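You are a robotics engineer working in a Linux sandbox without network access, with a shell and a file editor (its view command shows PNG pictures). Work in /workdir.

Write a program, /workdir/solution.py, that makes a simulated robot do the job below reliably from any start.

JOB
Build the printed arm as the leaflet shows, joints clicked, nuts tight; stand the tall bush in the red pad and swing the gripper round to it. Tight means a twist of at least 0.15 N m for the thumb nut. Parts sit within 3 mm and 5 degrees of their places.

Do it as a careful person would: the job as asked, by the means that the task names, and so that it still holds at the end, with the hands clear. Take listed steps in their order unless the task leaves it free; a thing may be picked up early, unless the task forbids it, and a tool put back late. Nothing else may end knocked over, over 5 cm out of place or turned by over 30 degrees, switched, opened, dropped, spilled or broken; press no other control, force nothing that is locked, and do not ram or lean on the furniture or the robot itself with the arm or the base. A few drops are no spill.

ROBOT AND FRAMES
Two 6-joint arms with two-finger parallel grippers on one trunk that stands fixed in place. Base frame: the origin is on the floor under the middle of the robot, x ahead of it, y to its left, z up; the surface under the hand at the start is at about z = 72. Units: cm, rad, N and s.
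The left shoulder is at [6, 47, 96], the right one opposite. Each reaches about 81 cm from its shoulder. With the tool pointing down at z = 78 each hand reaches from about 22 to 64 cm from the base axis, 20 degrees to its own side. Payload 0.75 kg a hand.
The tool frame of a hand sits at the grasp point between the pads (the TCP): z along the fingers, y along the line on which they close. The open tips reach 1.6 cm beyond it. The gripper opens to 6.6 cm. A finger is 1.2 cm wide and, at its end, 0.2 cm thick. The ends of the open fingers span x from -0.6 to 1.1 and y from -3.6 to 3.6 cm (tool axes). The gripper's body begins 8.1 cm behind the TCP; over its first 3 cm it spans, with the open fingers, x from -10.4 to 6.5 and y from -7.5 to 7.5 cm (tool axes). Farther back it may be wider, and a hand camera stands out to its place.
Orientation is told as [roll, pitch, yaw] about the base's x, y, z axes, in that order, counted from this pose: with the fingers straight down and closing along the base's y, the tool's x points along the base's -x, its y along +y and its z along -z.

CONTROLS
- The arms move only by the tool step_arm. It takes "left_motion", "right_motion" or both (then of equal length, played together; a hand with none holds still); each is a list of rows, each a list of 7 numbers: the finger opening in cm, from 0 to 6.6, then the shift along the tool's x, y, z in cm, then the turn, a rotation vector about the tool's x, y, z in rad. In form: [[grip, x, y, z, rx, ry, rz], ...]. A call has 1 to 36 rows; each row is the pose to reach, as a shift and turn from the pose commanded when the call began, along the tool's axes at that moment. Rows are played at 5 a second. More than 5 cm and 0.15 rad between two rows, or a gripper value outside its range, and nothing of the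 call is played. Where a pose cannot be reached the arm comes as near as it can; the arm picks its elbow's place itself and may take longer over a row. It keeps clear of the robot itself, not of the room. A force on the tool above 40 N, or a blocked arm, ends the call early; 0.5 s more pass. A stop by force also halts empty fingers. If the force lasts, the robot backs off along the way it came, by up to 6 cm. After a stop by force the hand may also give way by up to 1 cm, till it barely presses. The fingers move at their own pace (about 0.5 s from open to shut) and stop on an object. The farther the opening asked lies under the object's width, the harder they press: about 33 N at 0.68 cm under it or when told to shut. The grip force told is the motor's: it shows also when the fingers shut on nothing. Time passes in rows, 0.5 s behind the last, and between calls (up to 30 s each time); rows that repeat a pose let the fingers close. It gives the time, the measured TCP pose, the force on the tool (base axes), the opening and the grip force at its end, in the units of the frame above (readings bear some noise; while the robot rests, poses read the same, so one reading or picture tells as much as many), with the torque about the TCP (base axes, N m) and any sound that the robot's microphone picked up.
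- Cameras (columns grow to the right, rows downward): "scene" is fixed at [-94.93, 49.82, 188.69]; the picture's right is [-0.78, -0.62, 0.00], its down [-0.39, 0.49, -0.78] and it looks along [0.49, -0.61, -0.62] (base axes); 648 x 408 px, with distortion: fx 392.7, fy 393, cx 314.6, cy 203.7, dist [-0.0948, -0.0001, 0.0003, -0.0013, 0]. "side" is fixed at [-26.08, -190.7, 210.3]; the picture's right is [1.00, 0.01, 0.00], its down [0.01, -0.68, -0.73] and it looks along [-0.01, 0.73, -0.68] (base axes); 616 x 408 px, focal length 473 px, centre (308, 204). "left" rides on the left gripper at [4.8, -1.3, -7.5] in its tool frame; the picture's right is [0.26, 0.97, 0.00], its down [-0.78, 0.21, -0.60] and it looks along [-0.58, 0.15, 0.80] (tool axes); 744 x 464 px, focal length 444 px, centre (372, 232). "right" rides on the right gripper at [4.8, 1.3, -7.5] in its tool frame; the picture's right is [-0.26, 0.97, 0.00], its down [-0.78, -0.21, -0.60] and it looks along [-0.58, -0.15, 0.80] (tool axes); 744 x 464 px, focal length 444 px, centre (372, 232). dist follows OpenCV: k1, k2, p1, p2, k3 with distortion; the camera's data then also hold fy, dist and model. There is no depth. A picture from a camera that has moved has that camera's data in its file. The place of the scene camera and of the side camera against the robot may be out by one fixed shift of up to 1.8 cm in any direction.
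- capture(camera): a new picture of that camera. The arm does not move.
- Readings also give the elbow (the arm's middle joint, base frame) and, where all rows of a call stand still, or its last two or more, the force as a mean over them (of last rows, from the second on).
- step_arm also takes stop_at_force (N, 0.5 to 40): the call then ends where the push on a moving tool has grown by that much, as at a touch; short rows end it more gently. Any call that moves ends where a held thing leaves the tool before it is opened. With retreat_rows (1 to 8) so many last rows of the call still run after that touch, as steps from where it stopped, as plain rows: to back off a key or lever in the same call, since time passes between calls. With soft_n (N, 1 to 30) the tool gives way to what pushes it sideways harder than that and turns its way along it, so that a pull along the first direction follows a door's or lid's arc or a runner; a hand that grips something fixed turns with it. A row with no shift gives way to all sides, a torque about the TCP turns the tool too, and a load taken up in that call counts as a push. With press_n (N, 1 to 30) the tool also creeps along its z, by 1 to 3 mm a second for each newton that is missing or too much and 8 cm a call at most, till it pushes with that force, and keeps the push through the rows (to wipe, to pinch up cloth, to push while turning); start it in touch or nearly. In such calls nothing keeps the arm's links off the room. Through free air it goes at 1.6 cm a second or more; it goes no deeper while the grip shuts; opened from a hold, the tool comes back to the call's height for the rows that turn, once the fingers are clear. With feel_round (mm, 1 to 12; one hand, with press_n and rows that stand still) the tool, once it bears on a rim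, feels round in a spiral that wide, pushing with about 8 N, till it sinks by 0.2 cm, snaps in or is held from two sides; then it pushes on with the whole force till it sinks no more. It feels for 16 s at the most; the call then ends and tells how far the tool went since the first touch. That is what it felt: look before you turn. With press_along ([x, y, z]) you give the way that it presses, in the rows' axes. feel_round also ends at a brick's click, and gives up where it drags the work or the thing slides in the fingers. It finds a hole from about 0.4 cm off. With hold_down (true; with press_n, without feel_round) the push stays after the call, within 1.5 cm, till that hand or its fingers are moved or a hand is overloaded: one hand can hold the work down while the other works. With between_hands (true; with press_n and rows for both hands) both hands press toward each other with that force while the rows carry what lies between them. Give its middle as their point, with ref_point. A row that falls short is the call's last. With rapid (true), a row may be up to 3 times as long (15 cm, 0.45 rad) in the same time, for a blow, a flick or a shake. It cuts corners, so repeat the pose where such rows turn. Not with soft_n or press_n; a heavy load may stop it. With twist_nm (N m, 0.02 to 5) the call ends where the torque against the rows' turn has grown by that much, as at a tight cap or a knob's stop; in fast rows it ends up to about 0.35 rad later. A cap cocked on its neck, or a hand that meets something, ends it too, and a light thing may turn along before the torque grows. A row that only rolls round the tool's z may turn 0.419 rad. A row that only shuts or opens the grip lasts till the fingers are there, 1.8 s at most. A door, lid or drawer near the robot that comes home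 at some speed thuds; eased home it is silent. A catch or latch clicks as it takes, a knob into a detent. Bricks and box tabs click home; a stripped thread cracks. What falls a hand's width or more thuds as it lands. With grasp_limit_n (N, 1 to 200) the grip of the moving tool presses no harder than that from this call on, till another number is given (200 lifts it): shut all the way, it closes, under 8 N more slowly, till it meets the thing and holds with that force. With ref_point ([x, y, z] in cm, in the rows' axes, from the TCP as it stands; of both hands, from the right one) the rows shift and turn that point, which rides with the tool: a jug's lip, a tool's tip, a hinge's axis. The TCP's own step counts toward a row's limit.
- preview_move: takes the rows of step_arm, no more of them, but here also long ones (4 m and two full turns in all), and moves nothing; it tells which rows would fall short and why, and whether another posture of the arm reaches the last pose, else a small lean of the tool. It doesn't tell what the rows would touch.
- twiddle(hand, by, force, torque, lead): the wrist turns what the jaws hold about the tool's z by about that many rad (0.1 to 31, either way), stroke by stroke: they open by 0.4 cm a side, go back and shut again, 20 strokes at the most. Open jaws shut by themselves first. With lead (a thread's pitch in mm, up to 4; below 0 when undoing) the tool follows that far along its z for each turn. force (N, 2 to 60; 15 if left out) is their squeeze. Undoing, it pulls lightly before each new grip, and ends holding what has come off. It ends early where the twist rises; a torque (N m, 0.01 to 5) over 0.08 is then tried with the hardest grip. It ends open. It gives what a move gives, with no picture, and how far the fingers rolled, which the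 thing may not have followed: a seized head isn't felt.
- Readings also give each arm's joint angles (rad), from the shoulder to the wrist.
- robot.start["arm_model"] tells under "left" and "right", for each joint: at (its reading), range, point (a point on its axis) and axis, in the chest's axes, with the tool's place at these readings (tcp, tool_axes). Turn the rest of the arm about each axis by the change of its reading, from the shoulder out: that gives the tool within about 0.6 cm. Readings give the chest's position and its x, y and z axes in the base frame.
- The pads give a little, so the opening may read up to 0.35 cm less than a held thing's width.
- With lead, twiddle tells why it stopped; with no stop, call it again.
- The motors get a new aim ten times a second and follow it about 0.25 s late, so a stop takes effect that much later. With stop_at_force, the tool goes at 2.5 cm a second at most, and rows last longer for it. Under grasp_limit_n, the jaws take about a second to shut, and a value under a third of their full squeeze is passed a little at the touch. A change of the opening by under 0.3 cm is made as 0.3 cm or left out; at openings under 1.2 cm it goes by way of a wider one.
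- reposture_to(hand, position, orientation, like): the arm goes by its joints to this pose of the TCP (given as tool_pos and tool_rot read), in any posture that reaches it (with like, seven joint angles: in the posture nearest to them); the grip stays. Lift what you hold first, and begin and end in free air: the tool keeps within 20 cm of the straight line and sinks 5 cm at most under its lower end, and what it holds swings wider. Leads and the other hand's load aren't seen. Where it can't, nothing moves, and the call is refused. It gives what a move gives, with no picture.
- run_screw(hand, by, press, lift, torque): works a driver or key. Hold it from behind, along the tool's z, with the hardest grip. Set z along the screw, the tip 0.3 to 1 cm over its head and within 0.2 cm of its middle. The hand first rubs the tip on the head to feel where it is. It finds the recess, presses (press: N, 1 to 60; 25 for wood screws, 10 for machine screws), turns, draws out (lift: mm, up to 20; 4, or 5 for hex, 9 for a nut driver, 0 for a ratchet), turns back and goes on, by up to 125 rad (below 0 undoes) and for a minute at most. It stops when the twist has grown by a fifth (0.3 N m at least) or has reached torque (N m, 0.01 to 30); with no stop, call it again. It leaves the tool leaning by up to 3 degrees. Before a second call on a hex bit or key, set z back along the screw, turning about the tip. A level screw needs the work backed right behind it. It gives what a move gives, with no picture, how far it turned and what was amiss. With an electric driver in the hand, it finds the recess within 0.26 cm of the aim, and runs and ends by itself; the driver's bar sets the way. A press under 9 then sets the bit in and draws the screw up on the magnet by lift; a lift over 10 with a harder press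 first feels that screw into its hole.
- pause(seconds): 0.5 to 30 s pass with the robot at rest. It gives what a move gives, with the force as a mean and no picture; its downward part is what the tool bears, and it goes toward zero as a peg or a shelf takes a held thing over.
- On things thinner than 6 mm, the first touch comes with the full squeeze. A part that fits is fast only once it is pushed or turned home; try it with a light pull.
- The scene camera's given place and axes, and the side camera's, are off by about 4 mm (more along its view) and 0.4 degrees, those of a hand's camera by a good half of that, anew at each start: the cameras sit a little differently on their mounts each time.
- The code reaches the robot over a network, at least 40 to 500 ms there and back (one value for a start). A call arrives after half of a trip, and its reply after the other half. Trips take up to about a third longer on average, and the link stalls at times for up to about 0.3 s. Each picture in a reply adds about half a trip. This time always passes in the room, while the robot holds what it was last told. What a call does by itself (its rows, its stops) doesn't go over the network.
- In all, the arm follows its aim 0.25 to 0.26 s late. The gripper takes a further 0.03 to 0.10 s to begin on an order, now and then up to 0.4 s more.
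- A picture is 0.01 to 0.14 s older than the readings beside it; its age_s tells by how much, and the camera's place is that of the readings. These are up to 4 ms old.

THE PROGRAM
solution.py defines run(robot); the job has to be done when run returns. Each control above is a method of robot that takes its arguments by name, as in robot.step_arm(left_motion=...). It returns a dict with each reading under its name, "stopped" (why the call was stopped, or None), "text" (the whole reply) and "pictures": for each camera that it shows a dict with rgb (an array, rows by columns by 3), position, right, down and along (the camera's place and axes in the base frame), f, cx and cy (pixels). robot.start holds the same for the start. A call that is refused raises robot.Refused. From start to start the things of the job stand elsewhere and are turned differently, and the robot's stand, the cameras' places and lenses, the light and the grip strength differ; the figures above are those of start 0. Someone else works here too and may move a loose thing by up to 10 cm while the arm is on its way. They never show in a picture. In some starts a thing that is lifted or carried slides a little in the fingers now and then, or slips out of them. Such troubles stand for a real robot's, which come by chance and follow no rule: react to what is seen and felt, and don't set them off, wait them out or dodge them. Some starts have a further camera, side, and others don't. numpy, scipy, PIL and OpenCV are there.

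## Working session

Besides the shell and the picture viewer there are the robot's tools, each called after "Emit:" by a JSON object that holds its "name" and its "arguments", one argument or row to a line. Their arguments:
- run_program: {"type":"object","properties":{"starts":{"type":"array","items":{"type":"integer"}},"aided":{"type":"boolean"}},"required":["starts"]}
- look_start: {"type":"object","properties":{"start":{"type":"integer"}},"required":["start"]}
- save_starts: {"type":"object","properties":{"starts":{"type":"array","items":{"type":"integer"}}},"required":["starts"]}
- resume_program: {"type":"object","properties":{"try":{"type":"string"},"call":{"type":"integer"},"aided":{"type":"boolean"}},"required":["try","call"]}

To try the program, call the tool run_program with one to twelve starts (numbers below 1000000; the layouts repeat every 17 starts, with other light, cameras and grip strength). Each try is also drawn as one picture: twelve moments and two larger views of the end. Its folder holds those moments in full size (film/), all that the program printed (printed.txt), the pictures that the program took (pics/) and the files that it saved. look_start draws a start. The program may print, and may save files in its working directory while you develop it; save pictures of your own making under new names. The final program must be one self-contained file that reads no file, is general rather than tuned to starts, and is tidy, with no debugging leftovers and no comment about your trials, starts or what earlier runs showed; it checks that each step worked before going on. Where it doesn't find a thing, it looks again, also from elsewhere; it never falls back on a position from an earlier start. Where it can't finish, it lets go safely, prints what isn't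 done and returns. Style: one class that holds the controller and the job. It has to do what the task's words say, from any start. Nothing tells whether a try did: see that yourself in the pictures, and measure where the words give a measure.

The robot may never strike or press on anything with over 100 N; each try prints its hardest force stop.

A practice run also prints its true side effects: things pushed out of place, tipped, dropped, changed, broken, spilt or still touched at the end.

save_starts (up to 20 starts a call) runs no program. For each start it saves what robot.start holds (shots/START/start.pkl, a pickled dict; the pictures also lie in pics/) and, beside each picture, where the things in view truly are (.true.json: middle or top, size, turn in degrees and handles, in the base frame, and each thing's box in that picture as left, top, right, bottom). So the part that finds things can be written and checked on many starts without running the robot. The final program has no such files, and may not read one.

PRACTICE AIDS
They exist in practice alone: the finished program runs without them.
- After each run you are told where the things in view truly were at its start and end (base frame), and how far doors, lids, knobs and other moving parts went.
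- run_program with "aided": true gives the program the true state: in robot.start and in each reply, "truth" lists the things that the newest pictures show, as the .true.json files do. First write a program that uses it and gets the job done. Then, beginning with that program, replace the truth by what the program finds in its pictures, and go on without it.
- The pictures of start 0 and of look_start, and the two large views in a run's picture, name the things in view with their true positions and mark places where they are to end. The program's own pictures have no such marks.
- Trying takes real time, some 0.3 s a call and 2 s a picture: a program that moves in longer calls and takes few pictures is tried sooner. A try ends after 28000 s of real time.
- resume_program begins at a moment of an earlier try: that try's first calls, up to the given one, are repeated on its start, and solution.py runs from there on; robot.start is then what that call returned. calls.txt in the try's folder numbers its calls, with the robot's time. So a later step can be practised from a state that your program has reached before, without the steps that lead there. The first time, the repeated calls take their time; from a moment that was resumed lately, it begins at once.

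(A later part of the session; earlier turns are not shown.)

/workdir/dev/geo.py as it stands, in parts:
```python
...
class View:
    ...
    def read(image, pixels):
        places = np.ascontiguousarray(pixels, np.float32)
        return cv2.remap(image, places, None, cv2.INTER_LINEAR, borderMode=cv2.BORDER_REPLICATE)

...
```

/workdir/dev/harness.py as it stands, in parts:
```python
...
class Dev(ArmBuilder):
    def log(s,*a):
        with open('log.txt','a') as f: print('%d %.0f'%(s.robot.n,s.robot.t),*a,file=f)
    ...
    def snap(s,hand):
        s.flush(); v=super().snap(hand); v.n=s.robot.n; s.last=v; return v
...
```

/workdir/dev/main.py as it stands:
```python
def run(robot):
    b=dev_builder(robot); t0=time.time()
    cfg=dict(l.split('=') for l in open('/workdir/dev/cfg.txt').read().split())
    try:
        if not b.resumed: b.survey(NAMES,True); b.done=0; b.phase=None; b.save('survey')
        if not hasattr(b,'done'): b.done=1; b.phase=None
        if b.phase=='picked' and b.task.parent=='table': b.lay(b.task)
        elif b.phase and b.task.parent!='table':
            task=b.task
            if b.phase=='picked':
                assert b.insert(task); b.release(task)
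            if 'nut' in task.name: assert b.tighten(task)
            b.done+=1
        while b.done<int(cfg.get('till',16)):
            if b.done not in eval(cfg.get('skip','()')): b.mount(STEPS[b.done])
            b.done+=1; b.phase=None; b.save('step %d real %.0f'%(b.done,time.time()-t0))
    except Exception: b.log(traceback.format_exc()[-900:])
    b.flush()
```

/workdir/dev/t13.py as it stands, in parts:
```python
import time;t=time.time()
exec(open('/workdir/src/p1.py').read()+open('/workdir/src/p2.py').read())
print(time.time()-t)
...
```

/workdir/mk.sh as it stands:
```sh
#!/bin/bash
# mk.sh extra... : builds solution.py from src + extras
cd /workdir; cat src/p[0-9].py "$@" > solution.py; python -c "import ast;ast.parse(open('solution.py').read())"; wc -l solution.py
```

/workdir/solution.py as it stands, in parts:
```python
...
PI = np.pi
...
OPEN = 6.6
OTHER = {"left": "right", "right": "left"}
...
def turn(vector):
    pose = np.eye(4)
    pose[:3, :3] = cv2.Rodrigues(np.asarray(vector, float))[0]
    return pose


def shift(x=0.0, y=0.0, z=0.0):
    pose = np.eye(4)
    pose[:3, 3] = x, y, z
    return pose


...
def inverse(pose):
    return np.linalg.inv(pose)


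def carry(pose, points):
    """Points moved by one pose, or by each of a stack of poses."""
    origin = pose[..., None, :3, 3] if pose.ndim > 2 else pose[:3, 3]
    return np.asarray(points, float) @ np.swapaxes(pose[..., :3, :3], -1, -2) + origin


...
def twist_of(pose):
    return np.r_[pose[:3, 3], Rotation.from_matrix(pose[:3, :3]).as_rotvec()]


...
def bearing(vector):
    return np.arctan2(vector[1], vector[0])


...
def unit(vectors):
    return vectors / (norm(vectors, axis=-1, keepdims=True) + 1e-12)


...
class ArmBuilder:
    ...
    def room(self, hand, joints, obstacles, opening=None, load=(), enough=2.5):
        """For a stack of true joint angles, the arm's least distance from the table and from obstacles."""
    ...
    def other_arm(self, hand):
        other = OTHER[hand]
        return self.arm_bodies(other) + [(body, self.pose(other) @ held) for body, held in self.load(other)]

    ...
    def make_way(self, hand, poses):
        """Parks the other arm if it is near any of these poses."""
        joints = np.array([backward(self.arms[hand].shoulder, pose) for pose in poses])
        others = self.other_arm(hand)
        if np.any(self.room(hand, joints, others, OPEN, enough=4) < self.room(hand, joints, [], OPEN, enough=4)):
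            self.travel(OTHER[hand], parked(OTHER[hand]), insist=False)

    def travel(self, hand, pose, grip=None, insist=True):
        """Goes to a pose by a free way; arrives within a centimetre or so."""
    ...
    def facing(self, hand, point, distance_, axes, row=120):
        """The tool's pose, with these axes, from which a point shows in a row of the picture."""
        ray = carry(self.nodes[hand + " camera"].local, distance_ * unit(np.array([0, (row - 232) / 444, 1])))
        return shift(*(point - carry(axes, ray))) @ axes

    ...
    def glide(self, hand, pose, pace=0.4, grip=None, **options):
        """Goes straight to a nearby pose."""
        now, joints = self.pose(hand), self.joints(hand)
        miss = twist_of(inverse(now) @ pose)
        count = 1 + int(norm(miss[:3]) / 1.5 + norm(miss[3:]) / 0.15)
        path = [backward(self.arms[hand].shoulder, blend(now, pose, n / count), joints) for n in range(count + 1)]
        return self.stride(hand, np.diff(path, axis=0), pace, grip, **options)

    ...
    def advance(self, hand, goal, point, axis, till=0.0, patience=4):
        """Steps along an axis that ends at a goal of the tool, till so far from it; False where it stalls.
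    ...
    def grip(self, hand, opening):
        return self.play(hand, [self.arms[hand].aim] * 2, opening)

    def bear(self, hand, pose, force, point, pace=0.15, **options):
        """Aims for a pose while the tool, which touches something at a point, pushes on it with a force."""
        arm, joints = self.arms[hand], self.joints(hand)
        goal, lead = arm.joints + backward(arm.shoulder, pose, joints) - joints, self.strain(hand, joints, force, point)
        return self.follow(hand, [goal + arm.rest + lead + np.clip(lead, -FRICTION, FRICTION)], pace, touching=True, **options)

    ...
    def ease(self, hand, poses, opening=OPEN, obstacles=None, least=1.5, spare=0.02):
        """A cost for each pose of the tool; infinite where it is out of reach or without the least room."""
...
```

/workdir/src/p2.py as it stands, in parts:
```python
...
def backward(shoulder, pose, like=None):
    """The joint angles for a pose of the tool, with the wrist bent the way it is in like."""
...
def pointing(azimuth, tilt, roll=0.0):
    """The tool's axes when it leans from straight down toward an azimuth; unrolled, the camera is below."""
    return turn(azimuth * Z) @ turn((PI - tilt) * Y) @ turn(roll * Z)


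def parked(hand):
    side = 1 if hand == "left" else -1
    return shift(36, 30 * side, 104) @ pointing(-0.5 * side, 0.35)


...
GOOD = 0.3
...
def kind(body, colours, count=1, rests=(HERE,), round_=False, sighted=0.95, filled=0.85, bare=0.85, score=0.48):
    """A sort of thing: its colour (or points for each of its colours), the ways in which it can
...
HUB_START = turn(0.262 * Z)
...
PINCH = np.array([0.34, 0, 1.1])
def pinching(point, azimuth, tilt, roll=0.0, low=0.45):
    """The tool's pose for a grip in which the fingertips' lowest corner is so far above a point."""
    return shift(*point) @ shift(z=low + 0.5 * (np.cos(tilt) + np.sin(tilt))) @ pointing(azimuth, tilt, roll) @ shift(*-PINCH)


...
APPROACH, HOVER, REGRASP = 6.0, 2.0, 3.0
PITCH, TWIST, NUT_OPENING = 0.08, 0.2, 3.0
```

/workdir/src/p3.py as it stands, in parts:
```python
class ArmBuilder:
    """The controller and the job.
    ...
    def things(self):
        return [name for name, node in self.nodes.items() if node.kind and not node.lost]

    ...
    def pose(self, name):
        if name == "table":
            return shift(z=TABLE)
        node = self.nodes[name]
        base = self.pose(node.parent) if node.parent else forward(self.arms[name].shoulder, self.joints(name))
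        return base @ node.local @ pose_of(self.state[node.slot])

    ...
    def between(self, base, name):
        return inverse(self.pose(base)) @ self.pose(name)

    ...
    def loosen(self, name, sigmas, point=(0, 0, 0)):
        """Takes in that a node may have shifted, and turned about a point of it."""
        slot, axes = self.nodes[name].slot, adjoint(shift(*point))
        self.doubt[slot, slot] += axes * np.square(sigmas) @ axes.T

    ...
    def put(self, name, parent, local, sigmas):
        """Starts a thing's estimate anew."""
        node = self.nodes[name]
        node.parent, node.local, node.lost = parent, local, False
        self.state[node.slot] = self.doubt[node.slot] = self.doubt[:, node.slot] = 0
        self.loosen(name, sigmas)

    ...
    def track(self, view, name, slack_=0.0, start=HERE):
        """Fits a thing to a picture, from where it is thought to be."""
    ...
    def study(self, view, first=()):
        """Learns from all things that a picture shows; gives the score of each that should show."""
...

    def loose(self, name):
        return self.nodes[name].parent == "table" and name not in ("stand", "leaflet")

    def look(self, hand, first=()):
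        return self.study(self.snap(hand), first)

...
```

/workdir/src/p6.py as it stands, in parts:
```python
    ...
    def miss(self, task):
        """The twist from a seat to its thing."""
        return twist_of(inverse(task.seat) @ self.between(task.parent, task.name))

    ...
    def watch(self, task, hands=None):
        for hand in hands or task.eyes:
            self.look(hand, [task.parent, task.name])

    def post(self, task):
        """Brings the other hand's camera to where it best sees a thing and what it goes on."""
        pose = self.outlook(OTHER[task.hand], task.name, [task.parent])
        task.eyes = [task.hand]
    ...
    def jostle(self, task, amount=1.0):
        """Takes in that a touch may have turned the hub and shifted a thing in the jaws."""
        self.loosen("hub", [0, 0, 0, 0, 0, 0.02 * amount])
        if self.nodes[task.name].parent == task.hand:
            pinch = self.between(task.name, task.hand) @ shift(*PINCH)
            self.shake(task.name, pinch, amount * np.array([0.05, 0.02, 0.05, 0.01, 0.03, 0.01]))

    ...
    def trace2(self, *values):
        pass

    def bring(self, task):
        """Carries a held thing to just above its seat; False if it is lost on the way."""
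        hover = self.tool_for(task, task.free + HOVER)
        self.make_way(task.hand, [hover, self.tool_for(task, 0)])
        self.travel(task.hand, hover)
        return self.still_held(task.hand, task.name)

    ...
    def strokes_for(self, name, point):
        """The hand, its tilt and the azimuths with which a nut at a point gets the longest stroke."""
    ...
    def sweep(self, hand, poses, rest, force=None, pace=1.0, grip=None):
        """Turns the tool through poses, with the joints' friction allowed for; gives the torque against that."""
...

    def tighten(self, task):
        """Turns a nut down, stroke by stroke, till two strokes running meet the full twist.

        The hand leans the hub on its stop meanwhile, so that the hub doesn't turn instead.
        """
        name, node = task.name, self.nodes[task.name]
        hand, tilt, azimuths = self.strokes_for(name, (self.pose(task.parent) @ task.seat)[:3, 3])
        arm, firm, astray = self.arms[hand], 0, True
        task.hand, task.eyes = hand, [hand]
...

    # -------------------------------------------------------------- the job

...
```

```bash
cd /workdir && sed -n 420,469p src/p1.py; grep -v "adv \|  end \|  back " runs/023_start0/log.txt | tail -45 | cut -c1-220
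```

```text
    for yaw in [0] if kind.round else np.linspace(0, 2 * PI, int(2 * PI * kind.body.radius / step / 1.5), endpoint=False):
        poses = np.tile(turn(yaw * Z) @ shift(*-spot) @ rest, (len(ground), 1, 1))
        poses[:, :3, 3] += ground
        poses = inward @ poses
        sighted, right = tint(view, kind, poses)
        passed = (sighted >= max(0.65, kind.sighted - 0.1)) & (right > 0.72)
        poses, right = poses[passed], right[passed]
        cells = np.floor(poses[:, :3, 3] / 8) @ [1, 100, 10000]
        for cell in np.unique(cells):
            group = poses[cells == cell]
            middle = group[len(group) // 2]
            edges = outline_from(kind.body, inverse(middle)[:3, 3], 90)
            if len(edges) < FEWEST:
                continue
            pixels = project(view, carry(group, edges[:, :3]))
            near = nearness(view, pixels, edge_terms(view, middle, edges)[1], 1 if step < 0.45 else 3)
            merit = np.where(within(view, pixels) & sample(view, view.free, pixels), near, 0.25).mean(1)
            merit *= right[cells == cell]
            found += [(merit[i], group[i]) for i in np.argsort(-merit)[:4 if kind.round else 1]]
    best = []
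    for _, pose in sorted(found, key=lambda guess: -guess[0]):
        corners = carry(pose, kind.body.corners)
        if len(best) < most and all(norm(corners - carry(p, kind.body.corners), axis=1).max() > 4 * step for p in best):
            best.append(pose)
    return best


def silhouette(view, body, pose):
    drawn = np.zeros(view.size[::-1], np.uint8)
    for corners in body.pieces:
        points = carry(pose, corners)
        if points[:, 2].min() > 0.5:
            cv2.fillConvexPoly(drawn, cv2.convexHull(np.int32(project(view, points).round())), 1)
    return drawn


def grown(drawn, margin):
    return cv2.dilate(drawn, np.ones((2 * margin + 1, 2 * margin + 1))) > 0


def stands_out(view, kind, pose):
    """Three shares: of a thing in clear sight, of its silhouette in its colours, and of bare table round it."""
    drawn, masks = silhouette(view, kind.body, pose), colours_of(view)
    inside = ~grown(1 - drawn, 2) & view.free
    ring = grown(drawn, 5) & ~grown(drawn, 2)
    bare = ring & view.free & view.unclaimed
    coloured = np.any([masks[colour] for colour in kind.colours], 0)
    framed = within(view, project(view, carry(pose, kind.body.skin))).mean()
    return (framed * view.free[ring].sum() / (ring.sum() + 1), coloured[inside].sum() / (inside.sum() + 5),
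            masks["table"][bare].sum() / (bare.sum() + 20))
367 754   probe 0.13 [ 0.02 -0.05] [ 0.2  0.3 -0.  -0.2 -1.4  0.4] 
375 770   probe 0.05 [ 0.06 -0.11] [ 0.2  0.3  0.  -0.2 -1.4  0.3] 
382 785   probe -0.01 [0.1  0.04] [ 0.2  0.3  0.  -0.2 -1.4  0.3] 
389 800   probe -0.06 [0.13 0.09] [ 0.2  0.3  0.  -0.2 -1.4  0.3] 
396 815   probe -0.01 [0.14 0.02] [ 0.2  0.3  0.  -0.2 -1.4  0.3] 
404 831   probe -0.00 [0.19 0.15] [ 0.1  0.3  0.1 -0.2 -1.4  0.2] 
411 847   probe -0.13 [0.28 0.22] [ 0.1  0.3  0.  -0.2 -1.4  0.2] 
418 862   probe 0.04 [0.13 0.05] [ 0.1  0.3  0.  -0.2 -1.4  0.2] 
425 876   probe -0.02 [0.16 0.13] [ 0.1  0.3  0.  -0.2 -1.4  0.2] 
433 892   probe 0.06 [0.08 0.01] [ 0.2  0.4  0.1 -0.2 -1.4  0.1] 
440 907   probe -0.03 [0.26 0.11] [ 0.2  0.4 -0.  -0.2 -1.4  0.1] 
447 922   probe -0.14 [0.28 0.23] [ 0.2  0.4 -0.  -0.2 -1.4  0.1] 
451 928 CHECKPOINT step 2 real 542
451 928   plan brass nut 1 left to foot 2.8 w2.1 t35 r0  
464 950   picked  open 2.03 inhand [ 0.2  1.2  1.3  1.5  0.5 -0. ]
464 950 CHECKPOINT picked brass nut 1
475 973   above [-0.4  1.1 15.7  0.9  0.6  0. ] sd [0.2 0.2 0.1 0.3 0.3 1. ] hub -7.2 [51.8, 4.2, 87.7] y-138.0 t1
483 986   lowered [ 0.1 -1.   7.9 -0.2 -0.2  0.2] 
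484 987   bear 2 [ 0.  -0.6  7.9 -0.3  0.2 -0. ] F [ 6. -5.  6.]
485 989   bear 5 [ 0.1 -0.6  7.8 -0.6  0.5  0.6] F [ 3. -2.  9.]
487 989   looked [ 2.4 -1.3  7.9 -0.9  0.5 -4.4] sd [0.2 0.2 0.2 0.4 0.4 1.1] hub -2.0 [51.9, 4.1, 86.9] y-137.0 t2
495 1001   above [-0.4 -0.6 21.4 -0.5 -0.   0.1] sd [0.2 0.2 0.1 0.3 0.3 1.1] hub -1.9 [51.6, 4.0, 88.2] y-132.0 t2
503 1014   lowered [ 0.5 -0.9  5.8  0.6 -0.  -0.1] 
504 1016   bear 2 [ 0.6 -1.1  5.7 -0.2  0.1  0.2] F [ 7. -6.  9.]
505 1018   bear 5 [ 0.8 -1.1  5.9 -0.6  0.2  0.2] F [ 8. -6. 11.]
507 1018   looked [0.4 0.2 5.9 1.  0.1 0.2] sd [0.2 0.2 0.2 0.4 0.4 1.2] hub -1.6 [51.6, 4.1, 86.7] y-131.0 t0
512 1025   released [ 0.3  0.   5.8  1.4 -0.2  0.4] sd [0.2 0.2 0.2 0.6 0.6 1.5] hub -1.5 [51.6, 4.1, 86.7] y-129.0 t0
512 1025 CHECKPOINT released brass nut 1
512 1025   strokes left 30 [  11.14 -102.86] [-0.   0.   5.8  0.   0.  -0. ] 
586 1202   probe 0.00 [-0.14 -0.05] [0.1 0.2 1.5 0.5 1.3 0.2] 
593 1218   probe -0.07 [-0.07  0.05] [0.1 0.2 1.3 0.5 1.3 0.2] 
601 1235   probe -0.04 [-0.05 -0.12] [0.1 0.2 0.8 0.6 1.4 0.2] 
608 1251   probe -0.15 [0.12 0.09] [0.1 0.2 0.5 0.6 1.4 0.2] 
615 1267   probe 0.06 [-0.17 -0.13] [0.1 0.2 0.3 0.6 1.4 0.2] 
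622 1282   probe -0.01 [-0.07  0.11] [0.1 0.2 0.  0.6 1.4 0.2] 
630 1299   probe -0.09 [0.28 0.21] [ 0.1  0.2 -0.2  0.7  1.4  0.2] 
631 1304    ! step_arm stopped in row 16 (left hand): the held thing left the tool; the commanded pose is now the measured one ['stopped in row 16 (left hand)']
687 1463 Traceback (most recent call last):
  File "solution.py", line 1732, in run
    if b.done not in eval(cfg.get('skip','()')): b.mount(STEPS[b.done])
                                                 ~~~~~~~^^^^^^^^^^^^^^^
  File "solution.py", line 1644, in mount
    raise RuntimeError(f"the {step.kind} isn't tight")
RuntimeError: the brass nut isn't tight
```

```bash
cd /workdir && awk '$1>=512' runs/023_start0/log.txt | grep -v "adv " | cut -c1-200 | head -70; ls runs/023_start0 runs/023_start0/film; cat runs/023_start0/printed.txt | tail
```

```text
512 1025   released [ 0.3  0.   5.8  1.4 -0.2  0.4] sd [0.2 0.2 0.2 0.6 0.6 1.5] hub -1.5 [51.6, 4.1, 86.7] y-129.0 t0
512 1025 CHECKPOINT released brass nut 1
512 1025   strokes left 30 [  11.14 -102.86] [-0.   0.   5.8  0.   0.  -0. ] 
525 1054   end -0.12 [0.4 2.2 1.1] [0.1 0.1 5.5 0.1 0.6 0.1] 
527 1059   back [-0.2  1.2  1.4] [0.1 0.1 5.5 0.1 0.6 0.1] [51.6, 4.1, 86.7] y119.0 t0
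529 1064   end -0.11 [-0.   0.4  1.2] [0.1 0.1 5.3 0.1 0.6 0.1] 
531 1070   back [-0.4  0.7  0.1] [0.1 0.1 5.3 0.1 0.6 0.1] [51.5, 4.1, 86.6] y4.0 t0
533 1075   end -0.08 [-0.   0.3  0.5] [0.1 0.1 5.  0.1 0.6 0.1] 
535 1080   back [ 0.   0.2 -1.1] [0.1 0.1 5.  0.1 0.6 0.1] [51.5, 4.1, 86.6] y-112.0 t0
537 1085   end -0.14 [ 0.1 -0.1 -0.3] [0.1 0.1 4.7 0.1 0.6 0.1] 
539 1090   back [-0.7  0.2  0.2] [0.1 0.1 4.7 0.1 0.6 0.1] [51.5, 4.1, 86.6] y133.0 t0
542 1096   end -0.15 [0.7 0.9 0.9] [0.1 0.1 4.3 0.3 1.  0.1] 
544 1101   back [-0.9  0.1  0.1] [0.1 0.1 4.3 0.3 1.  0.1] [51.5, 4.1, 86.5] y19.0 t0
546 1106   end -0.13 [1.1 1.8 0.4] [0.1 0.1 4.  0.3 1.  0.1] 
548 1111   back [ 0.7 -0.1 -0. ] [0.1 0.1 4.  0.3 1.  0.1] [51.5, 4.1, 86.5] y-91.0 t0
550 1116   end -0.12 [ 0.6 -0.   0.7] [0.1 0.1 3.8 0.3 1.  0.1] 
552 1122   back [-0.1  0.8 -0.2] [0.1 0.1 3.8 0.3 1.  0.1] [51.5, 4.1, 86.5] y154.0 t0
554 1127   end -0.09 [0.8 0.8 0.2] [0.1 0.1 3.5 0.3 1.  0.1] 
556 1132   back [ 0.3 -0.1 -0.4] [0.1 0.1 3.5 0.3 1.  0.1] [51.5, 4.1, 86.4] y38.0 t0
559 1138   end -0.16 [0.7 0.1 0.5] [0.1 0.1 3.  0.4 1.2 0.2] 
561 1143   back [-0.8  0.2  0.3] [0.1 0.1 3.  0.4 1.2 0.2] [51.5, 4.1, 86.4] y-78.0 t0
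563 1148   end -0.13 [0.8 0.6 0.8] [0.1 0.1 2.8 0.4 1.2 0.2] 
565 1153   back [0.4 0.2 0.5] [0.1 0.1 2.8 0.4 1.2 0.2] [51.5, 4.1, 86.4] y167.0 t0
567 1159   end -0.07 [0.9 0.9 0.7] [0.1 0.1 2.5 0.4 1.2 0.2] 
569 1164   back [ 0.1 -0.2  0.1] [0.1 0.1 2.5 0.4 1.2 0.2] [51.5, 4.1, 86.3] y59.0 t0
571 1169   end -0.12 [0.7 0.6 0.9] [0.1 0.1 2.3 0.4 1.2 0.2] 
573 1174   back [-0.4  0.  -0.3] [0.1 0.1 2.3 0.4 1.2 0.2] [51.5, 4.1, 86.3] y-56.0 t0
576 1180   end -0.07 [0.8 0.9 0.6] [0.1 0.2 1.8 0.5 1.3 0.2] 
578 1186   back [ 0.1  0.1 -0. ] [0.1 0.2 1.8 0.5 1.3 0.2] [51.5, 4.1, 86.3] y-171.0 t0
580 1191   end -0.08 [0.7 0.5 0.3] [0.1 0.2 1.5 0.5 1.3 0.2] 
582 1196   back [-0.5 -0.5 -0.2] [0.1 0.2 1.5 0.5 1.3 0.2] [51.5, 4.1, 86.3] y74.0 t0
586 1202   probe 0.00 [-0.14 -0.05] [0.1 0.2 1.5 0.5 1.3 0.2] 
587 1207   end -0.06 [ 0.8  1.  -0.2] [0.1 0.2 1.3 0.5 1.3 0.2] 
589 1212   back [ 0.2 -0.  -0.3] [0.1 0.2 1.3 0.5 1.3 0.2] [51.5, 4.1, 86.2] y-40.0 t0
593 1218   probe -0.07 [-0.07  0.05] [0.1 0.2 1.3 0.5 1.3 0.2] 
594 1223   end -0.07 [0.7 0.8 0.2] [0.1 0.2 1.  0.5 1.3 0.2] 
596 1228   back [-0.   0.4  0.4] [0.1 0.2 1.  0.5 1.3 0.2] [51.5, 4.1, 86.2] y-151.0 t0
601 1235   probe -0.04 [-0.05 -0.12] [0.1 0.2 0.8 0.6 1.4 0.2] 
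602 1239   end -0.09 [0.6 0.2 1.2] [0.1 0.2 0.5 0.6 1.4 0.2] 
604 1244   back [-0.2 -0.8 -0.7] [0.1 0.2 0.5 0.6 1.4 0.2] [51.5, 4.1, 86.2] y94.0 t0
608 1251   probe -0.15 [0.12 0.09] [0.1 0.2 0.5 0.6 1.4 0.2] 
609 1255   end -0.08 [0.9 0.5 0. ] [0.1 0.2 0.3 0.6 1.4 0.2] 
611 1260   back [ 0.9  1.3 -0.5] [0.1 0.2 0.3 0.6 1.4 0.2] [51.5, 4.1, 86.1] y-24.0 t0
615 1267   probe 0.06 [-0.17 -0.13] [0.1 0.2 0.3 0.6 1.4 0.2] 
616 1271   end -0.04 [ 0.6  0.1 -0. ] [0.1 0.2 0.  0.6 1.4 0.2] 
618 1276   back [ 0.6 -0.1 -0.1] [0.1 0.2 0.  0.6 1.4 0.2] [51.5, 4.1, 86.1] y-141.0 t0
622 1282   probe -0.01 [-0.07  0.11] [0.1 0.2 0.  0.6 1.4 0.2] 
623 1287   end -0.02 [ 0.7 -0.1 -0.5] [ 0.1  0.2 -0.   0.6  1.4  0.2] 
625 1292   back [-0.4 -0.1  0.1] [ 0.1  0.2 -0.   0.6  1.4  0.2] [51.5, 4.1, 86.1] y-154.0 t0
630 1299   probe -0.09 [0.28 0.21] [ 0.1  0.2 -0.2  0.7  1.4  0.2] 
631 1304    ! step_arm stopped in row 16 (left hand): the held thing left the tool; the commanded pose is now the measured one ['stopped in row 16 (left hand)']
631 1304   end -0.02 [ 8.9 18.1 -7.6] [ 0.1  0.2 -0.2  0.7  1.4  0.2] 
633 1309   back [ 1.5 -1.6  6.9] [ 0.1  0.2 -0.2  0.7  1.4  0.2] [52.9, 4.2, 86.1] y-176.0 t0
649 1338   back [-0.3  1.9 -0.6] [ 0.1  0.2 -0.2  0.7  1.4  0.2] [53.6, 4.0, 86.1] y173.0 t0
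651 1345   back [-0.7  1.4 -0.5] [ 0.1  0.2 -0.2  0.7  1.4  0.2] [54.3, 3.7, 86.1] y162.0 t0
653 1352   back [-0.4  0.7  1.2] [ 0.1  0.2 -0.2  0.7  1.4  0.2] [54.7, 3.5, 86.1] y154.0 t0
656 1360   back [ 0.2  0.9 -0.4] [ 0.1  0.2 -0.2  0.7  1.4  0.2] [55.2, 3.0, 86.1] y144.0 t0
658 1367   back [-1.4  0.7 -0.9] [ 0.1  0.2 -0.2  0.7  1.4  0.2] [55.2, 3.0, 86.1] y144.0 t0
660 1374   back [ 0.9  0.8 -0.6] [ 0.1  0.2 -0.2  0.7  1.4  0.2] [55.3, 2.9, 86.1] y141.0 t0
662 1382   back [-0.2  1.4  0.3] [ 0.1  0.2 -0.2  0.7  1.4  0.2] [55.3, 2.9, 86.1] y141.0 t0
665 1390   back [-1.   0.2 -0.8] [ 0.1  0.2 -0.2  0.7  1.4  0.2] [55.4, 2.8, 86.1] y140.0 t0
667 1397   back [-0.2  0.3  0.2] [ 0.1  0.2 -0.2  0.7  1.4  0.2] [55.4, 2.8, 86.1] y140.0 t0
669 1404   back [ 0.1  1.3 -0.6] [ 0.1  0.2 -0.2  0.7  1.4  0.2] [55.4, 2.8, 86.1] y140.0 t0
671 1411   back [-0.9  1.2  0.5] [ 0.1  0.2 -0.2  0.7  1.4  0.2] [55.4, 2.8, 86.1] y140.0 t0
674 1419   back [-0.9  0.2 -0.2] [ 0.1  0.2 -0.2  0.7  1.4  0.2] [55.4, 2.8, 86.1] y140.0 t0
676 1426   back [-0.2  0.7  0.4] [ 0.1  0.2 -0.2  0.7  1.4  0.2] [55.4, 2.8, 86.1] y140.0 t0
678 1434   back [-1.3  0.6 -0.9] [ 0.1  0.2 -0.2  0.7  1.4  0.2] [55.4, 2.8, 86.1] y140.0 t0
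680 1441   back [ 0.2  1.8 -0.6] [ 0.1  0.2 -0.2  0.7  1.4  0.2] [55.4, 2.8, 86.1] y140.0 t0
683 1449   back [-0.8  1.4 -1.1] [ 0.1  0.2 -0.2  0.7  1.4  0.2] [55.4, 2.8, 86.1] y140.0 t0
685 1456   back [-1.4  1.  -0.7] [ 0.1  0.2 -0.2  0.7  1.4  0.2] [55.4, 2.8, 86.1] y140.0 t0
runs/023_start0:
calls.txt
ck
film
film.png
fits.txt
leads.txt
log.txt
ov
pics
printed.txt
solution.py

runs/023_start0/film:
00_0s.png
01_45s.png
02_99s.png
03_149s.png
04_236s.png
05_328s.png
06_513s.png
07_705s.png
08_870s.png
09_1018s.png
10_1255s.png
11_1463s.png
```

```bash
cd /workdir && grep "probe" runs/023_start0/log.txt | awk '{gsub(/\[|\]/," "); printf "%s: %.2f %.2f (h %s) | ", $1, $4+$5, $4+$6, $9} END {print ""}'; cat dev/t24.py dev/t24b.py dev/off.py dev/t31.py
```

```text
266: 0.01 -0.10 (h 1.6) | 273: -0.18 -0.05 (h 1.4) | 280: -0.11 -0.09 (h 1.2) | 288: 0.02 -0.08 (h 0.9) | 295: -0.16 -0.11 (h 0.7) | 302: -0.14 -0.03 (h 0.6) | 309: -0.02 -0.02 (h 0.4) | 317: 0.01 0.16 (h 0.1) | 324: -0.10 0.04 (h 0.) | 331: 0.05 0.01 (h 0.) | 338: 0.00 -0.02 (h 0.) | 346: 0.07 -0.06 (h 0.) | 353: 0.06 -0.04 (h 0.) | 360: 0.18 -0.02 (h -0.) | 367: 0.15 0.08 (h -0.) | 375: 0.11 -0.06 (h 0.) | 382: 0.09 0.03 (h 0.) | 389: 0.07 0.03 (h 0.) | 396: 0.13 0.01 (h 0.) | 404: 0.19 0.15 (h 0.1) | 411: 0.15 0.09 (h 0.) | 418: 0.17 0.09 (h 0.) | 425: 0.14 0.11 (h 0.) | 433: 0.14 0.07 (h 0.1) | 440: 0.23 0.08 (h -0.) | 447: 0.14 0.09 (h -0.) | 586: -0.14 -0.05 (h 1.5) | 593: -0.14 -0.02 (h 1.3) | 601: -0.09 -0.16 (h 0.8) | 608: -0.03 -0.06 (h 0.5) | 615: -0.11 -0.07 (h 0.3) | 622: -0.08 0.10 (h 0.) | 630: 0.19 0.12 (h -0.2) | 
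# planner feasibility on true layouts
from t22 import *
def world(k):
    st=pickle.load(open('/workdir/shots/%d/start.pkl'%k,'rb')); b=ArmBuilder(Fake(st)); T=truth(k); seen=[]
    hub=HUBS[k]
    def put(n,x,y,yaw,origin=False):
        s=KINDS[kind_of(n)]; P=turn(np.radians(yaw)*Z)@s.rests[0]; c=carry(P,s.body.centre)*(not origin)
        b.add(n,'table',shift(x-c[0],y-c[1])@P,np.zeros(6),s)
    put('stand',*hub,-90,True); b.add('hub','stand',HUB_START,np.zeros(6),KINDS['hub']); put('leaflet',*LEAF.get(k,(hub[0]+14,-25,-92)),True)
    for n in NAMES:
        for t in T:
            if t['name']==TN.get(kind_of(n)) and not any(norm(np.subtract(t['centre'],c))<.5 for c in seen) and n not in b.nodes:
                seen.append(t['centre']); put(n,*t['centre'][:2],t['yaw'])
    return b
HUBS={k:(52.5,0.5) for k in range(17)}; HUBS.update({7:(57.5,.5),9:(57.5,.5),11:(57.5,.5),14:(52.5,-4.5),16:(52.5,-4.5)})
LEAF={7:(78,-19,-90),8:(66.8,-17,-101),9:(76.6,-17,-86),10:(67.3,-18.5,-86),11:(72.6,-22,-100),12:(67.3,-25,-94),13:(63.8,-22.5,-91),14:(64.9,-22.5,-93),15:(68.2,-28.6,-80),16:(67.2,-27,-100)}
if __name__=='__main__':
  for kd in HANDLES: print(kd,len(grasps_of(kd)),end='; ')
  for k in map(int,sys.argv[1:]):
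    b=world(k); used=[]; out=[]; t=time.time()
    for kd,par,seat,free in [(s.kind,s.parent,s.seat,s.free) for s in STEPS]:
        ns=[n for n in b.things() if kind_of(n)==kd and n not in used]
        if not ns: continue
        n=ns[0]; used.append(n); S=b.pose(par)@seat; G=grasps_of(kd); s=kd+':'
        for h in('left','right'):
            pc=b.pick_costs(h,n,b.pose(n)); sc,_=b.seat_costs(h,n,S,free); i=np.argmin(pc+sc)
            s+=' %s %.1f/%.1f/%.1f'%(h[0],pc.min(),sc.min(),(pc+sc)[i])+('(w%.1f t%d r%d)'%(G[i].width,np.degrees(G[i].tilt),G[i].roll) if (pc+sc)[i]<np.inf else '')
        out.append(s); b.put(n,par,seat,np.zeros(6))
    print('\n',k,'%.0fs'%(time.time()-t),' | '.join(out).replace('inf','-'))
from t24 import *
for k in map(int,sys.argv[1:]):
    b=world(k); out=[]; t=time.time()
    for s in STEPS:
        if not b.spare(s.kind): continue
        txt=s.kind+':'; name=b.spare(s.kind)[0]
        try:
            for i in range(3):
                T=b.plan(s); name=T.name; txt+=' %s%.1f(w%.1f t%d r%d)'%(T.hand[0],T.cost,T.grasp.width,np.degrees(T.grasp.tilt),T.grasp.roll)
                if T.parent!='table': break
                txt+='->[%.0f %.0f %.0f]'%(*T.seat[:2,3],np.degrees(bearing(T.seat[:3,0]))); b.put(name,'table',T.seat,np.zeros(6))
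        except RuntimeError as e: txt+=' FAIL'
        if 'nut' in s.kind:
            try: h,tl,az=b.strokes_for(name,(b.pose(s.parent)@s.seat)[:3,3]); txt+=' {%s t%d %d..%d}'%(h[0],np.degrees(tl),*np.degrees(az[[0,-1]]))
            except RuntimeError: txt+=' {NONE}'
        out.append(txt); b.put(name,s.parent,s.seat,np.zeros(6))
    print(k,'%.0fs'%(time.time()-t),' | '.join(out))
# offline replay helpers
import sys,json,pickle,glob,time,cv2,numpy as np
sys.path.insert(0,'/workdir')
exec(compile(''.join(open('/workdir/src/p%d.py'%i).read() for i in range(1,10) if glob.glob('/workdir/src/p%d.py'%i)),'sol','exec'))
np.set_printoptions(linewidth=200,suppress=True,precision=2)
def loadpic(p):
    c=json.load(open(p[:-4]+'.json')); c['rgb']=cv2.imread(p)[:,:,::-1].copy(); return c
class Fake:
    def __init__(s,start): s.start=start; s.next=None
    def capture(s,camera): return {'pictures':{camera:s.next}}
def overlay(view,results,S=1):
    im=cv2.resize(np.clip(view.smooth,0,255).astype(np.uint8)[:,:,::-1].copy(),None,fx=S,fy=S,interpolation=cv2.INTER_CUBIC)
    for name,r in results:
        if r is None: continue
        px,n,_=edge_terms(view,r.pose,r.edges); o,w=match(view,px,n,1.0)
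        for p,ww in zip(px,w): cv2.circle(im,tuple(np.round(((p+.5)*S-.5)*16).astype(int)),12,(255,0,255) if ww>.25 else (0,255,255),-1,cv2.LINE_AA,4)
        cv2.putText(im,'%s %.2f'%(name,r.score),tuple((np.clip(px.mean(0),[0,12],[650,460])*S).astype(int)),0,0.45,(0,0,255),1,cv2.LINE_AA)
    return im
from off import *
import pickle
def load(f):
    b=ArmBuilder.__new__(ArmBuilder); b.__dict__.update(pickle.load(open(f,'rb')))
    for n,v in b.nodes.items(): v.kind=KINDS[kind_of(n)] if v.kind else None
    return b
if __name__=='__main__':
  for f in('149','160'):
    b=load('/workdir/runs/018_start0/ck/%s.pkl'%f)
    G=b.between('brass nut 1','left'); c=carry(G,jaws(2.1).corners); print(c[np.argsort(c[:,2])[:4]].round(2),np.degrees(np.arccos(-G[2,2])))
    print(b.miss('brass nut 1','foot',shift(-3.7,0,1.2)).round(3), b.pose('brass nut 1')[:3,3],b.pose('foot')[:3,3], b.pose('left')[:3,2])
```

```bash
cd /workdir && python - <<'EOF'
import re
s=open('src/p6.py').read()
a=s.index('    def tighten(self, task):'); b=s.index('    # -------------------------------------------------------------- the job')
new='''    def stroke(self, task, path, rest, stage):
        """Turns a gripped nut along a path, stage by stage, while the hand leans the hub on its stop.

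        Gives the twist after each stage, the poses that were gone through, and how far the hub turned.
        """
        hand, twists = task.hand, []
        lever = np.cross(Z, (self.pose(task.name) - self.pose("hub"))[:3, 3])
        lean, start = LEAN * lever / (lever @ lever) - Z, carry(self.pose(hand), PINCH)
        for end in range(stage, len(path), stage):
            twists.append(self.sweep(hand, path[end - stage:end + 1], rest, lean, 1.8))
            slid = (carry(self.pose(hand), PINCH) - start) @ unit(lever)
            if abs(slid) > DRAG:
                break
        self.arms[hand].rest = rest
        self.bear(hand, self.pose(hand), 0 * Z, self.pose(task.name)[:3, 3], 1.0)
        self.trace2(task, "end %s slid %.1f" % (np.round(twists, 2), 10 * slid))
        return twists, end, slid / norm(lever) * (abs(slid) > DRAG)

    def tighten(self, task):
        """Turns a nut down till two strokes running meet the twist of a tight nut, or well past its seat."""
        name, node = task.name, self.nodes[task.name]
        hand, tilt, azimuths = self.strokes_for(name, (self.pose(task.parent) @ task.seat)[:3, 3])
        arm, astray, free, firm, beyond = self.arms[hand], True, [], 0, 0.0
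        task.hand, task.eyes = hand, [hand]
        self.put(name, task.parent, task.seat @ shift(z=self.miss(task)[2]), [0.02, 0.02, 0.05, 0.01, 0.01, 0.01])

        def poses():
            return [pinching(self.pose(name)[:3, 3], azimuth, tilt) for azimuth in azimuths]

        self.trace2(task, "strokes %s %.0f %s" % (hand, np.degrees(tilt), np.degrees(azimuths[[0, -1]])))
        self.make_way(hand, poses())
        for count in range(int(30 * PI / np.ptp(azimuths))):
            if astray:
                self.travel(hand, shift(z=2.5) @ poses()[0], NUT_OPENING)
                self.watch(task)
                self.advance(hand, poses()[0], PINCH, -Z)
                rest = arm.rest
            elif count % 4 == 0 or free:
                self.watch(task)
            height, end = self.miss(task)[2], 0
            self.grip(hand, 0)
            if abs(arm.opening - 2.07) < 0.2:
                staged = bool(free) or height < 0.17
                twists, end, dragged = self.stroke(task, poses(), rest, 3 if staged else len(azimuths) - 1)
                if staged and len(free) < 3:
                    free.append(np.mean(twists))
                firm = firm + 1 if height < 0.08 and (dragged < 0 or np.mean(twists) > np.mean(free) + TWIST) else 0
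                sunk = PITCH * (azimuths[0] - azimuths[end]) / 2 / PI
                beyond = beyond + sunk if height < 0.04 else 0
                node.local = node.local @ shift(z=-np.clip(height, 0, sunk))
                self.loosen(name, [0, 0, 0.01, 0, 0, 0])
                if dragged:
                    self.swivel(dragged, 0.4 * dragged)
                    self.watch(task)
            else:
                self.swivel(0, 0.1)
            self.jostle(task, 0.5)
            if firm == 2 or beyond > 1.5 * PITCH:
                self.grip(hand, NUT_OPENING)
                self.glide(hand, shift(z=3) @ self.pose(hand))
                self.loosen(name, [0, 0, 0.1, 0, 0, 0])
                self.watch(task)
                self.trace2(task, "looked")
                return self.miss(task)[2] < 0.12
            self.sweep(hand, poses()[end::-1], rest, None, 1.8, NUT_OPENING)
            rest = (rest + arm.rest) / 2
            off = carry(self.pose(hand), PINCH) - carry(poses()[0], PINCH)
            astray = norm(off) > 0.35 or not end
            self.trace2(task, "back %s firm %d" % ((10 * off).round(1), firm))
            if astray:
                self.glide(hand, shift(z=2) @ self.pose(hand))
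        return False

'''
s=s[:a]+new+s[b:]
s=s.replace('''        self.loosen("hub", [0, 0, 0, 0, 0, 0.02 * amount])
''','''        self.swivel(0, 0.02 * amount)
''')
s=s.replace('''        for hand in hands or task.eyes:
            self.look(hand, [task.parent, task.name])
''','''        for hand in hands or task.eyes:
            view = self.snap(hand)
            if self.borne(task.parent):
                self.find_hub(view)
            self.study(view, [task.parent, task.name])
''')
open('src/p6.py','w').write(s)
s=open('src/p3.py').read()
s=s.replace('''    def loose(self, name):
''','''    def borne(self, name):
        """Whether a thing turns with the hub."""
        return name == "hub" or name in self.nodes and self.borne(self.nodes[name].parent)

    def hub_angle(self):
        return twist_of(inverse(HUB_START) @ self.between("stand", "hub"))[5]

    def swivel(self, angle, sigma):
        """Takes in that the hub has turned by about an angle."""
        self.nodes["hub"].local = self.nodes["hub"].local @ turn(angle * Z)
        self.loosen("hub", [0, 0, 0, 0, 0, sigma])

    def find_hub(self, view):
        """Where what the hub bears fits a picture badly, tries the hub at its other angles."""
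        names = [name for name in self.things() if self.borne(name) and not self.nodes[name].kind.round]

        def merit(angle):
            self.swivel(angle, 0)
            results = [self.track(view, name, [0.05, 0.05, 0.02, 0.002, 0.002, 0.03]) for name in names]
            self.swivel(-angle, 0)
            results = [result for result in results if result]
            return sum(result.score * len(result.edges) for result in results) / (60 + sum(len(result.edges) for result in results))

        here = merit(0)
        if here < GOOD:
            best, angle = max((merit(angle), angle) for angle in np.arange(0, -1.35, -0.1) - self.hub_angle())
            if best > max(GOOD, 1.3 * here):
                self.swivel(angle, 0.06)

    def loose(self, name):
''')
open('src/p3.py','w').write(s)
s=open('src/p2.py').read()
s=s.replace('PITCH, TWIST, NUT_OPENING = 0.08, 0.2, 3.0','PITCH, TWIST, LEAN, DRAG, NUT_OPENING = 0.08, 0.13, 25.0, 0.35, 3.0')
open('src/p2.py','w').write(s)
EOF
cat >> dev/harness.py <<'EOF'
def peek(b,task):
    # look at a held thing from below
    hand=OTHER[task.hand]; p=b.pose(task.name)[:3,3]; radial=bearing(p-b.arms[hand].shoulder)
    tools=[b.facing(hand,p,r,pointing(radial+sw,t,0),150) for sw in np.linspace(-1.2,1.2,9) for r in(16,20) for t in(1.5,1.3,1.7)]
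    c=b.ease(hand,tools,least=2.2)
    for n in np.argsort(c)[:8]:
        if c[n]<np.inf and b.room(hand,np.array([backward(b.arms[hand].shoulder,tools[n])]),b.other_arm(hand),OPEN,enough=4.5)[0]>3:
            b.travel(hand,tools[n],OPEN,insist=False); b.look(hand,[task.name]); b.log('PEEK',b.robot.n); b.travel(hand,parked(hand)); return
def _bring(s,task):
    r=ArmBuilder.bring(s,task)
    if r and task.name in('bracket','cap') and task.parent!='table' and PEEK: peek(s,task)
    return r
PEEK=True
Dev.bring=_bring
EOF
echo "till=7 skip=(1,2)" > dev/cfg.txt; echo "018_start0 123" > dev/resume.txt; ./mk.sh dev/harness.py dev/main.py; python -c "import ast;ast.parse(open('solution.py').read())"
```

```text
1798 solution.py
```

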